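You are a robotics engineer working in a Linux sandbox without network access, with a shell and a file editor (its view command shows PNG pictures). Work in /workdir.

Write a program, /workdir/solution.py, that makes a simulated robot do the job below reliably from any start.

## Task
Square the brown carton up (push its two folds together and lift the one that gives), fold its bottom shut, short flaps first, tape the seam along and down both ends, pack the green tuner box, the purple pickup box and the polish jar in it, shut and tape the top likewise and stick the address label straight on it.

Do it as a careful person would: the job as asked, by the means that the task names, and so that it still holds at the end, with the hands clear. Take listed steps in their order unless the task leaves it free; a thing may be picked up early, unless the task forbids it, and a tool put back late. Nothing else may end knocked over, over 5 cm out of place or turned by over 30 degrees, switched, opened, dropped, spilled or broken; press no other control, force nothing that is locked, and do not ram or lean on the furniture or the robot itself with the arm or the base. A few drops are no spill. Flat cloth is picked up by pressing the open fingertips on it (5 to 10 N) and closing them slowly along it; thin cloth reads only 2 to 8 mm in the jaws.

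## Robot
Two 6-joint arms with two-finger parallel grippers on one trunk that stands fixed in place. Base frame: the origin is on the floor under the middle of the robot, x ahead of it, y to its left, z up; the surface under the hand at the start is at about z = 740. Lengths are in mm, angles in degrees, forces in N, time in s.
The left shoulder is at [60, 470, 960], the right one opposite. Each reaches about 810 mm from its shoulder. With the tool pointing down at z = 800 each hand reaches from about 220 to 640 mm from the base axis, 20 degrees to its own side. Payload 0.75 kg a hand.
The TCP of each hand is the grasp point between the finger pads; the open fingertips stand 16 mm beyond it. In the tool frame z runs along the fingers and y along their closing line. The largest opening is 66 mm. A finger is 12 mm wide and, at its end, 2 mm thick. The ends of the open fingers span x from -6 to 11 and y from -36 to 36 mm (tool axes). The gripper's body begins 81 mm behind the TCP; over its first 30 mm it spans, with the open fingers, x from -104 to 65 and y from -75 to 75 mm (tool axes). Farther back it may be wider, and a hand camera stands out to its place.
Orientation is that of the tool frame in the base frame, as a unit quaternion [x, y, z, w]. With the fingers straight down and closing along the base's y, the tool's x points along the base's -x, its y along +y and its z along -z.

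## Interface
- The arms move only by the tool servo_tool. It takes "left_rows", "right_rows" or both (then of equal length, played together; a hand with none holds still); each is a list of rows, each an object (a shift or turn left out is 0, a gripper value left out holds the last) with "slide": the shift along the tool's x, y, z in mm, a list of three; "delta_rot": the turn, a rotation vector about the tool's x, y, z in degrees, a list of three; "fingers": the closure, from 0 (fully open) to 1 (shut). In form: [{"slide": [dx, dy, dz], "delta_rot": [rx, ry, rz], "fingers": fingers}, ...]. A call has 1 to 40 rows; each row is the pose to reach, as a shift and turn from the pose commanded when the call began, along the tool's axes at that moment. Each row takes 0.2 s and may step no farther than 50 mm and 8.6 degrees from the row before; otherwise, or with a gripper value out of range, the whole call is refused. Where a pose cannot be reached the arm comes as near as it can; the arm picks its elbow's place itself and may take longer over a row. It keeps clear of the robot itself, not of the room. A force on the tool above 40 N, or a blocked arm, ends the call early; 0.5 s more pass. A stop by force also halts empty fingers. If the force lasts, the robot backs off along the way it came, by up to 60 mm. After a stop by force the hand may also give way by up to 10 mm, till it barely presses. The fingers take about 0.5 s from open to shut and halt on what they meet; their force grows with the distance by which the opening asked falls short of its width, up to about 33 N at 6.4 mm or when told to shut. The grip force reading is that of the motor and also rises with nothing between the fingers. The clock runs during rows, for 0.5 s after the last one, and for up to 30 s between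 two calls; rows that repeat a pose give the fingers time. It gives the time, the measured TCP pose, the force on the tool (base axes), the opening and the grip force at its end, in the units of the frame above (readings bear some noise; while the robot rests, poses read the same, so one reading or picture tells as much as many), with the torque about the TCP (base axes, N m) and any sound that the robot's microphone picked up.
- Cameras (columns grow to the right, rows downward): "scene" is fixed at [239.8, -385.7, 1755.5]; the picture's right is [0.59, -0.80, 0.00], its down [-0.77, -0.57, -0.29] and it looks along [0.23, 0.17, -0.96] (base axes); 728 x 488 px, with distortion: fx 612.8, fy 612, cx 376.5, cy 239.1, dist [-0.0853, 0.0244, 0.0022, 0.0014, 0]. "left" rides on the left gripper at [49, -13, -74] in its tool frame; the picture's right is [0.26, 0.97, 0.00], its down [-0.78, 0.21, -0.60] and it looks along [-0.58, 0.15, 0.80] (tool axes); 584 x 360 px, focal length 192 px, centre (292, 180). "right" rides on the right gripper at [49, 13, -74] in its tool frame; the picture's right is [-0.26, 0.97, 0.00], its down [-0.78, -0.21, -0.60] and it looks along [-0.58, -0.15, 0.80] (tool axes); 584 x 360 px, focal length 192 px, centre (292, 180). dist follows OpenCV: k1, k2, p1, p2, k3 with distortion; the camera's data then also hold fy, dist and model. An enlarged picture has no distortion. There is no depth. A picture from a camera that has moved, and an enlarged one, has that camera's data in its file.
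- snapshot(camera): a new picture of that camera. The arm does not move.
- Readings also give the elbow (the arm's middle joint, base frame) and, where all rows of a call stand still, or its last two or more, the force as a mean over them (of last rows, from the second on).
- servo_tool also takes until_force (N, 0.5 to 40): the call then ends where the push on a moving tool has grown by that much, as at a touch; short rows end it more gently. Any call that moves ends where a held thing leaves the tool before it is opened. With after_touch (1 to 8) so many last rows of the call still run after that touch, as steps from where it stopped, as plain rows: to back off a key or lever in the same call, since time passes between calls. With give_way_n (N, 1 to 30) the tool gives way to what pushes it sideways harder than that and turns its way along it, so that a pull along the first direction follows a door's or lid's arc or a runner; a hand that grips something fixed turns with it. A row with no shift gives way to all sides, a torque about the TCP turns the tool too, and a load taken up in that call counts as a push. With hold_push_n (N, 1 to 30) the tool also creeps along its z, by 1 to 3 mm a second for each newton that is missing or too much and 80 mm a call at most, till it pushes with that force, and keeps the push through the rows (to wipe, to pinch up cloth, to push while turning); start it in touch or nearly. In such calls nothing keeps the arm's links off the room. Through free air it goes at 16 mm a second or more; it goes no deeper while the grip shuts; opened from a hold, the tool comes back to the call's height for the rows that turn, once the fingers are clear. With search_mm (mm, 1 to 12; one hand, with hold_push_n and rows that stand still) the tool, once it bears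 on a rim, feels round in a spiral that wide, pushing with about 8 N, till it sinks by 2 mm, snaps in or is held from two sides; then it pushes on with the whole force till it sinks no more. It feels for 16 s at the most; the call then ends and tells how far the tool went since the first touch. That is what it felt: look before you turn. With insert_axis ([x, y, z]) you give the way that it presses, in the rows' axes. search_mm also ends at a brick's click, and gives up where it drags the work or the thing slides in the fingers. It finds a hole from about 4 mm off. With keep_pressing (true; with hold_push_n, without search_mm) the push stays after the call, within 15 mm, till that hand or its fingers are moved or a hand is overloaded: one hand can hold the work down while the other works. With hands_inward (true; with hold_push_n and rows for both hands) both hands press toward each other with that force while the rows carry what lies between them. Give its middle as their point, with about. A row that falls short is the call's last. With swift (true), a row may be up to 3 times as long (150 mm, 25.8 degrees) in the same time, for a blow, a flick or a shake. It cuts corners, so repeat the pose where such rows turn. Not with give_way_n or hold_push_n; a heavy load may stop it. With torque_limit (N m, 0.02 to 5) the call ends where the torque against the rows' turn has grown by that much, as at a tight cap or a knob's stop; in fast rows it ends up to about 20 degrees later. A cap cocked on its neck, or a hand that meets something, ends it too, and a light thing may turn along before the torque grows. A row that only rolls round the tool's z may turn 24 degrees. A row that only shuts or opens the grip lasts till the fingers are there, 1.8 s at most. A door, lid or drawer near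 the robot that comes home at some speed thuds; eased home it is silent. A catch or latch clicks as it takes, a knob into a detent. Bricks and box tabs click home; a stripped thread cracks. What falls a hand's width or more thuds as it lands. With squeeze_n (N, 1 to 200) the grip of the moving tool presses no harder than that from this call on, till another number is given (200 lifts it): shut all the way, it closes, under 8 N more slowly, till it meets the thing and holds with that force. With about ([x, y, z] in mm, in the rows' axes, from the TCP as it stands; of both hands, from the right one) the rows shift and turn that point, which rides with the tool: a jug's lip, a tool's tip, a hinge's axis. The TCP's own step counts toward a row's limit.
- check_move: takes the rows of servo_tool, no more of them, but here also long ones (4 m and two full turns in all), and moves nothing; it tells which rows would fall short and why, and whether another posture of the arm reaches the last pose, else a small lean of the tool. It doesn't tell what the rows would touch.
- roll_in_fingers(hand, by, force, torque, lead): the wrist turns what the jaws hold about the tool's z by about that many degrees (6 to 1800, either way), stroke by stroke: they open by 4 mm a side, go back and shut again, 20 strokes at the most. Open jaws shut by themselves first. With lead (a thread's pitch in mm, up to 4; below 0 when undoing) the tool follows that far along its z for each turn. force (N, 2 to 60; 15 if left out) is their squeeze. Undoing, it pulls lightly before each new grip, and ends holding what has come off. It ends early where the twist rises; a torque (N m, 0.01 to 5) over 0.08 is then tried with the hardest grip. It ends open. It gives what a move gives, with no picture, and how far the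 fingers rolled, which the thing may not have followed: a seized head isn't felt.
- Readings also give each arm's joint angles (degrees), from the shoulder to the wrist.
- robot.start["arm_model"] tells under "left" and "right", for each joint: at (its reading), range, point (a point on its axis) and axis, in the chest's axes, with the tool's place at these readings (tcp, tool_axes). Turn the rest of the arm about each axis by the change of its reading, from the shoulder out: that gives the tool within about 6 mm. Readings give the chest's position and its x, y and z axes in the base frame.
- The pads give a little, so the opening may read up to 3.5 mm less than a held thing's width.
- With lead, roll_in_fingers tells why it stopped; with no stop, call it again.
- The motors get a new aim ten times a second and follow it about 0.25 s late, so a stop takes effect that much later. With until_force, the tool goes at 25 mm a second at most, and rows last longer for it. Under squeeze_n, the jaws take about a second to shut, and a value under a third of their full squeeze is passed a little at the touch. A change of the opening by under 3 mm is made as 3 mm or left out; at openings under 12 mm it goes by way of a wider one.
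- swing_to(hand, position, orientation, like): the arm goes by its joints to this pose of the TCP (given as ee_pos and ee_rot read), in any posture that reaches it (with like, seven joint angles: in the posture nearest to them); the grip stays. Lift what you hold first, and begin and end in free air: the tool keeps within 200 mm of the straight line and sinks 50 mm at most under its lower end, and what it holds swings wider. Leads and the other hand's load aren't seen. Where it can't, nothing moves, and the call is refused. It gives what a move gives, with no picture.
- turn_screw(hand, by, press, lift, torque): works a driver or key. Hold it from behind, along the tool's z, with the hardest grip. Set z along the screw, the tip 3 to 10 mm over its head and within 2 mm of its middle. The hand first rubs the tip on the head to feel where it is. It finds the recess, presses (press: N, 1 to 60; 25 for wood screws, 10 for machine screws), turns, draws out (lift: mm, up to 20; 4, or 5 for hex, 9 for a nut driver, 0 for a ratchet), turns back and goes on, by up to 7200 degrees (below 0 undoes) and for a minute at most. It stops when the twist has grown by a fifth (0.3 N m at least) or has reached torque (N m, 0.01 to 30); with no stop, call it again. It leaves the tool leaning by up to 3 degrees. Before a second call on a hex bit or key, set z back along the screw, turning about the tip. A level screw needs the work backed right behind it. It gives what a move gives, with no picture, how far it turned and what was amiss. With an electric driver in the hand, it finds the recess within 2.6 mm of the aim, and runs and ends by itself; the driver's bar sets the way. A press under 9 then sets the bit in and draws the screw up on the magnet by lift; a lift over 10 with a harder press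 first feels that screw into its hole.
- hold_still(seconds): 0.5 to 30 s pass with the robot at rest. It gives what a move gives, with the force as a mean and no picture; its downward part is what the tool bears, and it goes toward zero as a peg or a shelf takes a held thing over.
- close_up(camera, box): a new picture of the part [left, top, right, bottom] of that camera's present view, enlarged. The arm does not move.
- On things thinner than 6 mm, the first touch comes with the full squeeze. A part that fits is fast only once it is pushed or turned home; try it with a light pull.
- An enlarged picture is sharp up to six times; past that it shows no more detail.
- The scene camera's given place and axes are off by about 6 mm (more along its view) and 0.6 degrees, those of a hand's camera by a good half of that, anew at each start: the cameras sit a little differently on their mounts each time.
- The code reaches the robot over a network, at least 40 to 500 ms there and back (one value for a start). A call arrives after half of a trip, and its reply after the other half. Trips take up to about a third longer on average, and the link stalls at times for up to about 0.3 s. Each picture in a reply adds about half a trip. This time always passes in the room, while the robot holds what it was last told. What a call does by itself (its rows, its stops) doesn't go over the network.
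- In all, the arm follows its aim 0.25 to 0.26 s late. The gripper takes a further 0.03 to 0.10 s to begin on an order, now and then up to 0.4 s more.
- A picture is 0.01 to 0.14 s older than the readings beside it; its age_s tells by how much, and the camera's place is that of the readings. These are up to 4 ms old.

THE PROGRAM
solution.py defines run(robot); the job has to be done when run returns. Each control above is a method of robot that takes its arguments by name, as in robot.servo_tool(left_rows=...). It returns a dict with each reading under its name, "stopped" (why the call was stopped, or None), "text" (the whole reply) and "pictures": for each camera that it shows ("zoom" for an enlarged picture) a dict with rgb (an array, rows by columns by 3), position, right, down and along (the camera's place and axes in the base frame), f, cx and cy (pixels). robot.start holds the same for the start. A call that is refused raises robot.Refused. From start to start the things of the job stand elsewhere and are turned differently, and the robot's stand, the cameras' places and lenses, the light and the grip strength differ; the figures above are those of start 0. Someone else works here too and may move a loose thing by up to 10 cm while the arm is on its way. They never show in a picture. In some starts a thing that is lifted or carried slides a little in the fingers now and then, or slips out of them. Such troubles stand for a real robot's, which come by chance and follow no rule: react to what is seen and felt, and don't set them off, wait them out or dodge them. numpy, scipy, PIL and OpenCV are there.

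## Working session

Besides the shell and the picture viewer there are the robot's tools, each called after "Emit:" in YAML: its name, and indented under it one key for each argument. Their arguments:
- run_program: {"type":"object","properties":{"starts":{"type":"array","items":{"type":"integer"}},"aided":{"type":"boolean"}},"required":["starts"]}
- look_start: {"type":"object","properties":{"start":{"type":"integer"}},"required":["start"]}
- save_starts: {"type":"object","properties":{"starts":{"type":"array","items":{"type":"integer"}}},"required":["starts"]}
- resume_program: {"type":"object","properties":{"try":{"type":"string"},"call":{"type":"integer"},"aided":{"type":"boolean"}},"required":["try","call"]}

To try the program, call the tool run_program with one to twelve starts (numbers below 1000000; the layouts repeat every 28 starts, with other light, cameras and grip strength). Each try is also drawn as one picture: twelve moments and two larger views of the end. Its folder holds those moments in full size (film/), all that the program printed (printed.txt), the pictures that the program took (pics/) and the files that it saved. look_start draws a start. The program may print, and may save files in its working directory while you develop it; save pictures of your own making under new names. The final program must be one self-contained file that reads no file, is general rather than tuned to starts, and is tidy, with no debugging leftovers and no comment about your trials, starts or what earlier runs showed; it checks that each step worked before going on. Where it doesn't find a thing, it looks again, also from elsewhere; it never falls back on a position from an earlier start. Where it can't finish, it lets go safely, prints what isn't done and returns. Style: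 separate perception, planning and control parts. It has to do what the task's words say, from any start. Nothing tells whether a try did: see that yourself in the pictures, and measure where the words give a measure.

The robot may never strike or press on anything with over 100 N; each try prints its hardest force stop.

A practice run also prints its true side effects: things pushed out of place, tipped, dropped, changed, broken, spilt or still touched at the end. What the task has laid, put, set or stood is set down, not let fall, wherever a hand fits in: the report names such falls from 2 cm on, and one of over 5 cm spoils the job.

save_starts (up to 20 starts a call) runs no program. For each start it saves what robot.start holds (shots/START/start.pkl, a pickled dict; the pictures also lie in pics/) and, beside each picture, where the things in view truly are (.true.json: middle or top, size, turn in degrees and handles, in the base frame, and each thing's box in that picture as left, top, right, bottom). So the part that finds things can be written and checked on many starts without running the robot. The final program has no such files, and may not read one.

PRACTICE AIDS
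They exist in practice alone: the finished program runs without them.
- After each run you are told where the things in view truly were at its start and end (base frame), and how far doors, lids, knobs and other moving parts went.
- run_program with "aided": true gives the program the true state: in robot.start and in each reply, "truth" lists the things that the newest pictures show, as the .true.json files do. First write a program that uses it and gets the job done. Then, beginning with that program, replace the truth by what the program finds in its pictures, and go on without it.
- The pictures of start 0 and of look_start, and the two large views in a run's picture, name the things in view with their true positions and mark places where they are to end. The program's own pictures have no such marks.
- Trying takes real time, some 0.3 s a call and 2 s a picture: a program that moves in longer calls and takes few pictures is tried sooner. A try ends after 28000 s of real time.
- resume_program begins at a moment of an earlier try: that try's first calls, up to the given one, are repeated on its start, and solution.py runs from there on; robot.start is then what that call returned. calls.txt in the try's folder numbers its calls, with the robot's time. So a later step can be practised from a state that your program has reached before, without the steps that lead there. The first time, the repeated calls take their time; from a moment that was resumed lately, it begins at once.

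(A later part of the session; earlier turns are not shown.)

View /workdir/tmp/v118.jpg

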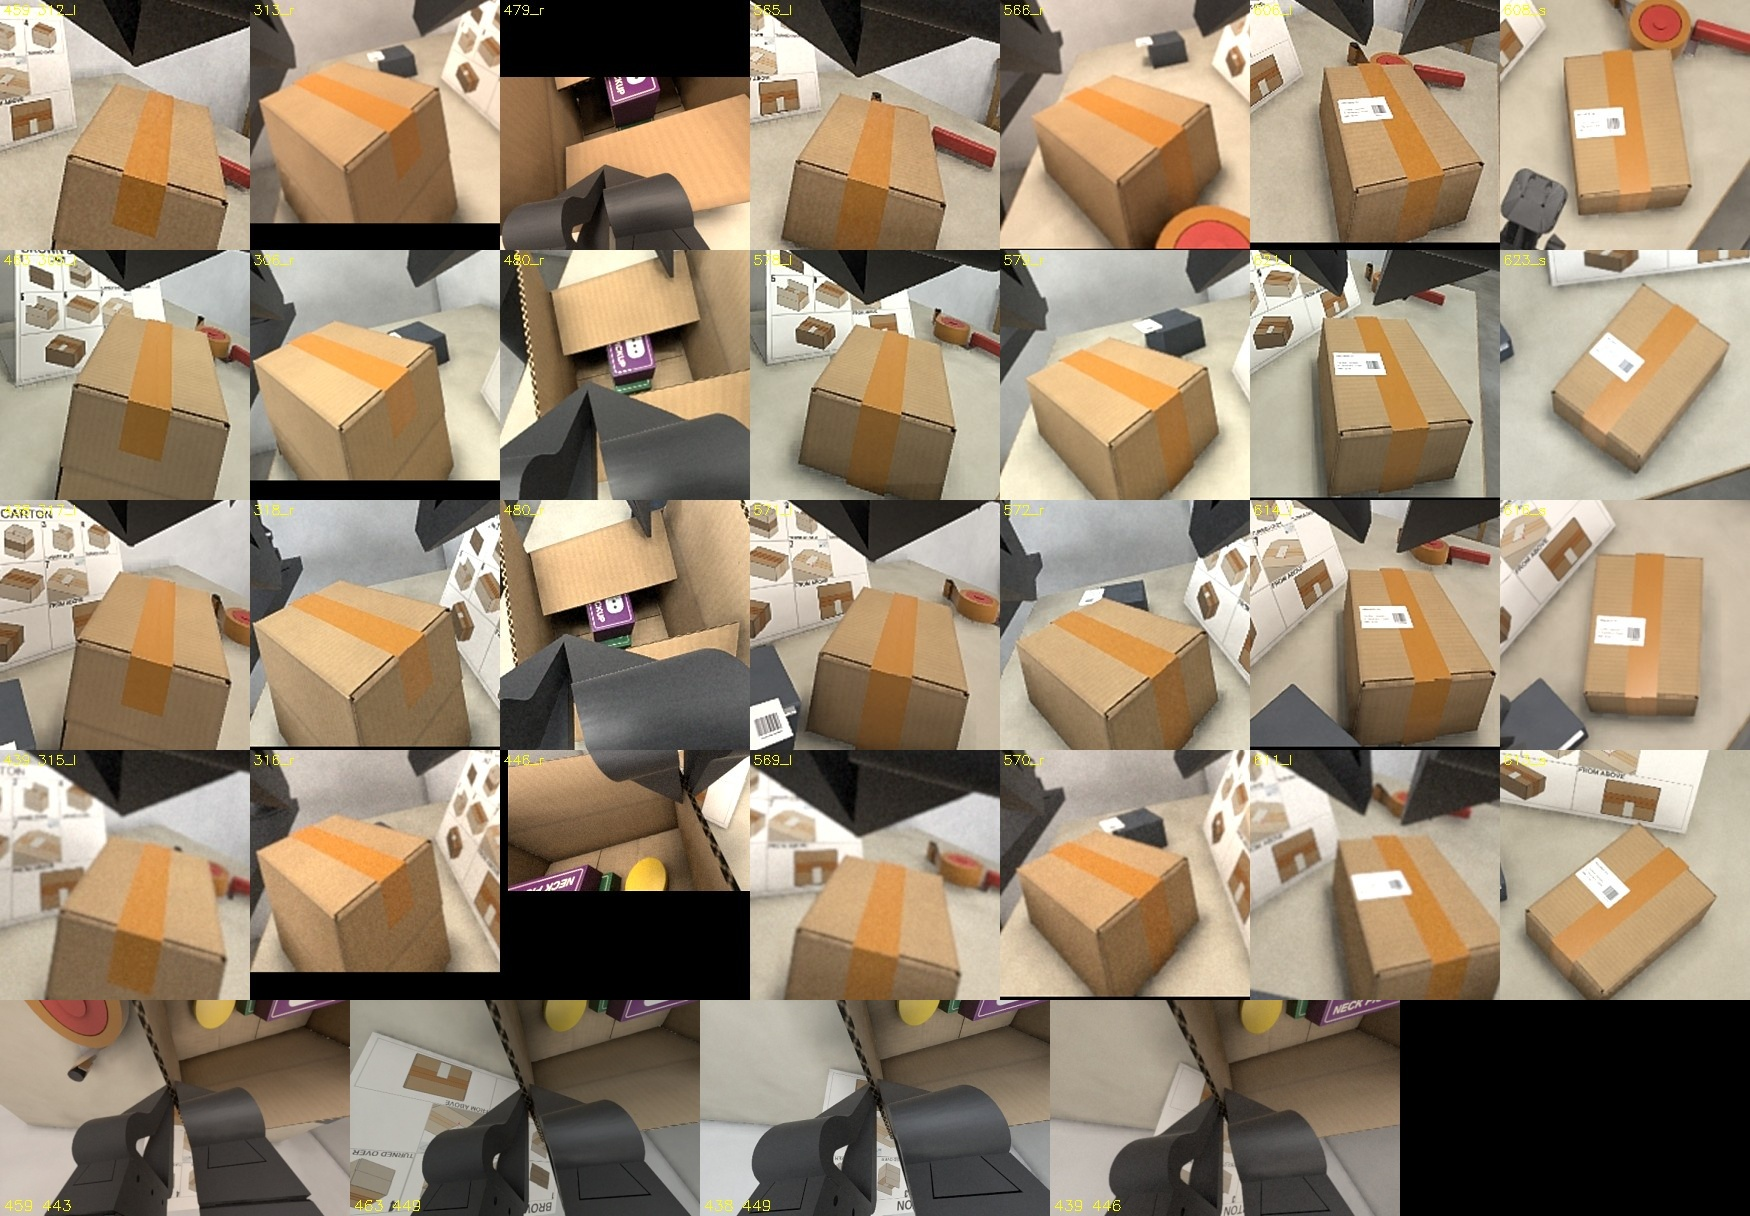

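View /workdir/tmp/a.jpg

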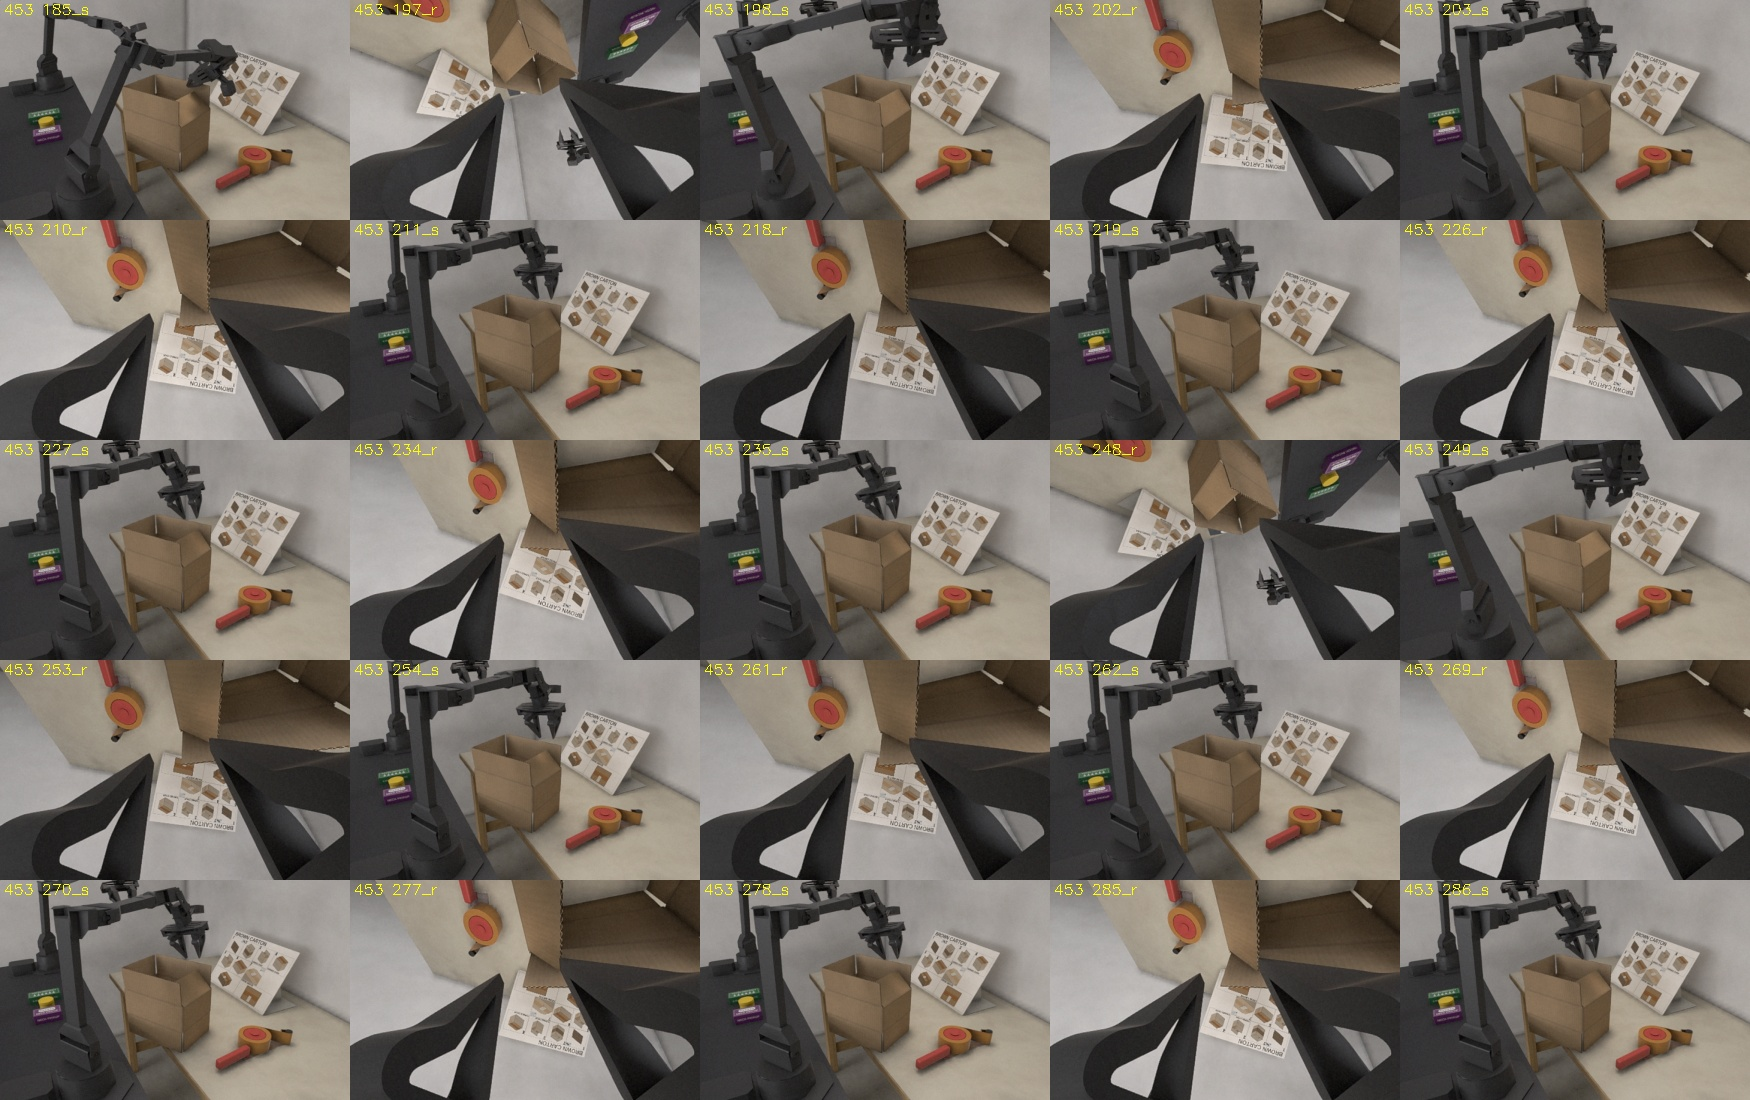

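View /workdir/tmp/b.jpg

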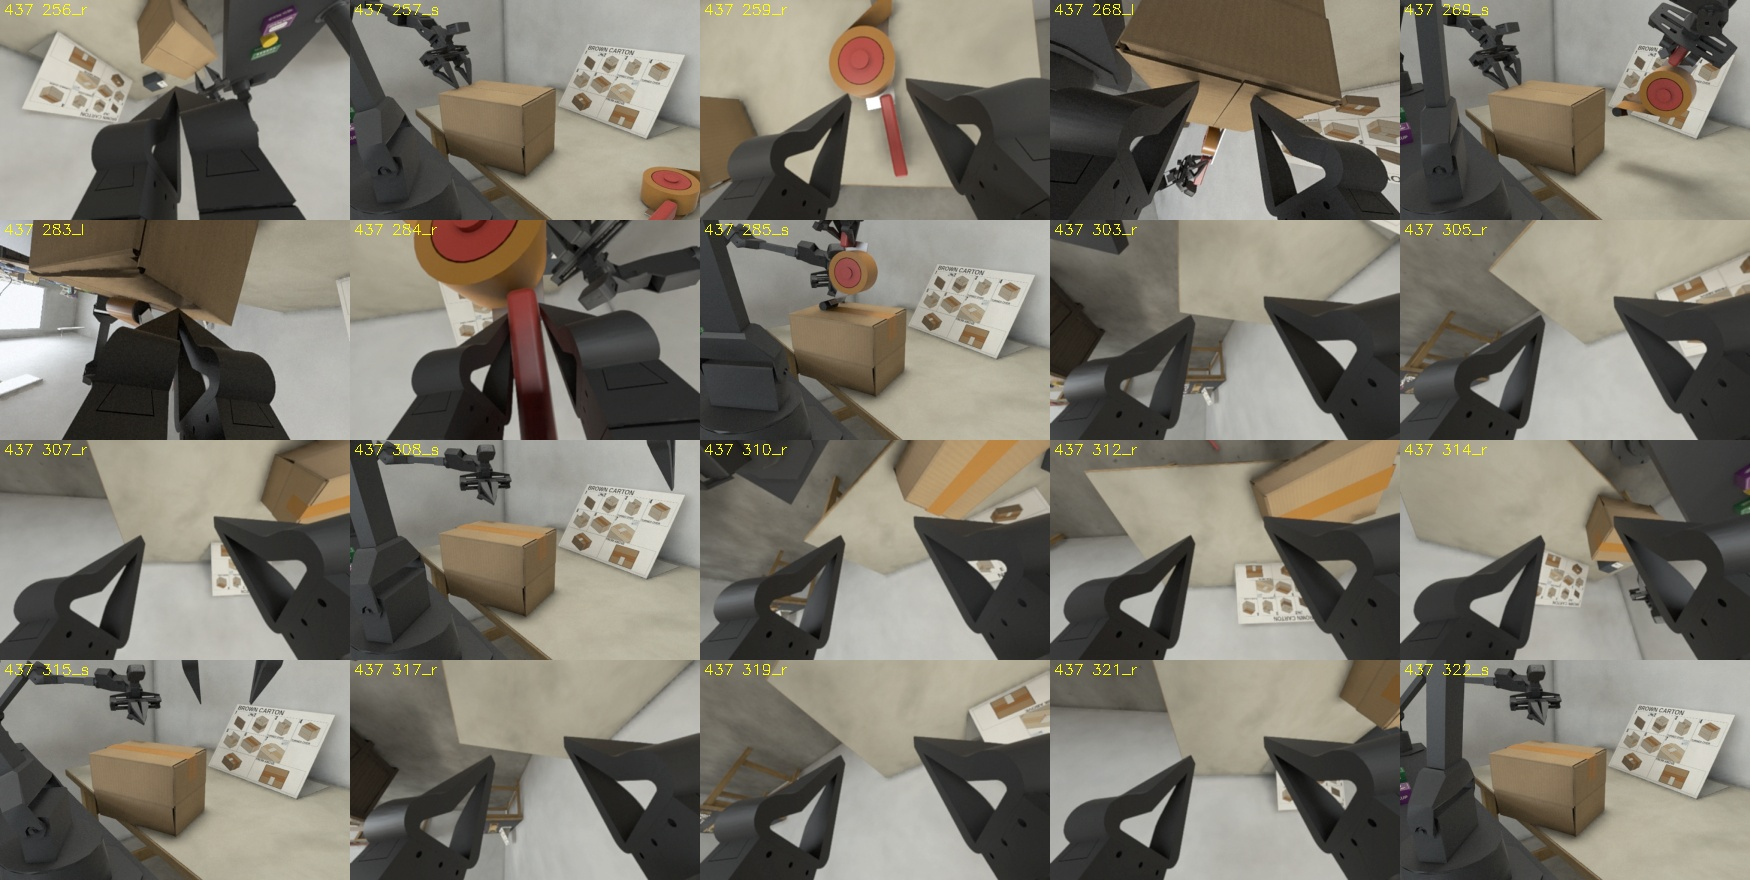

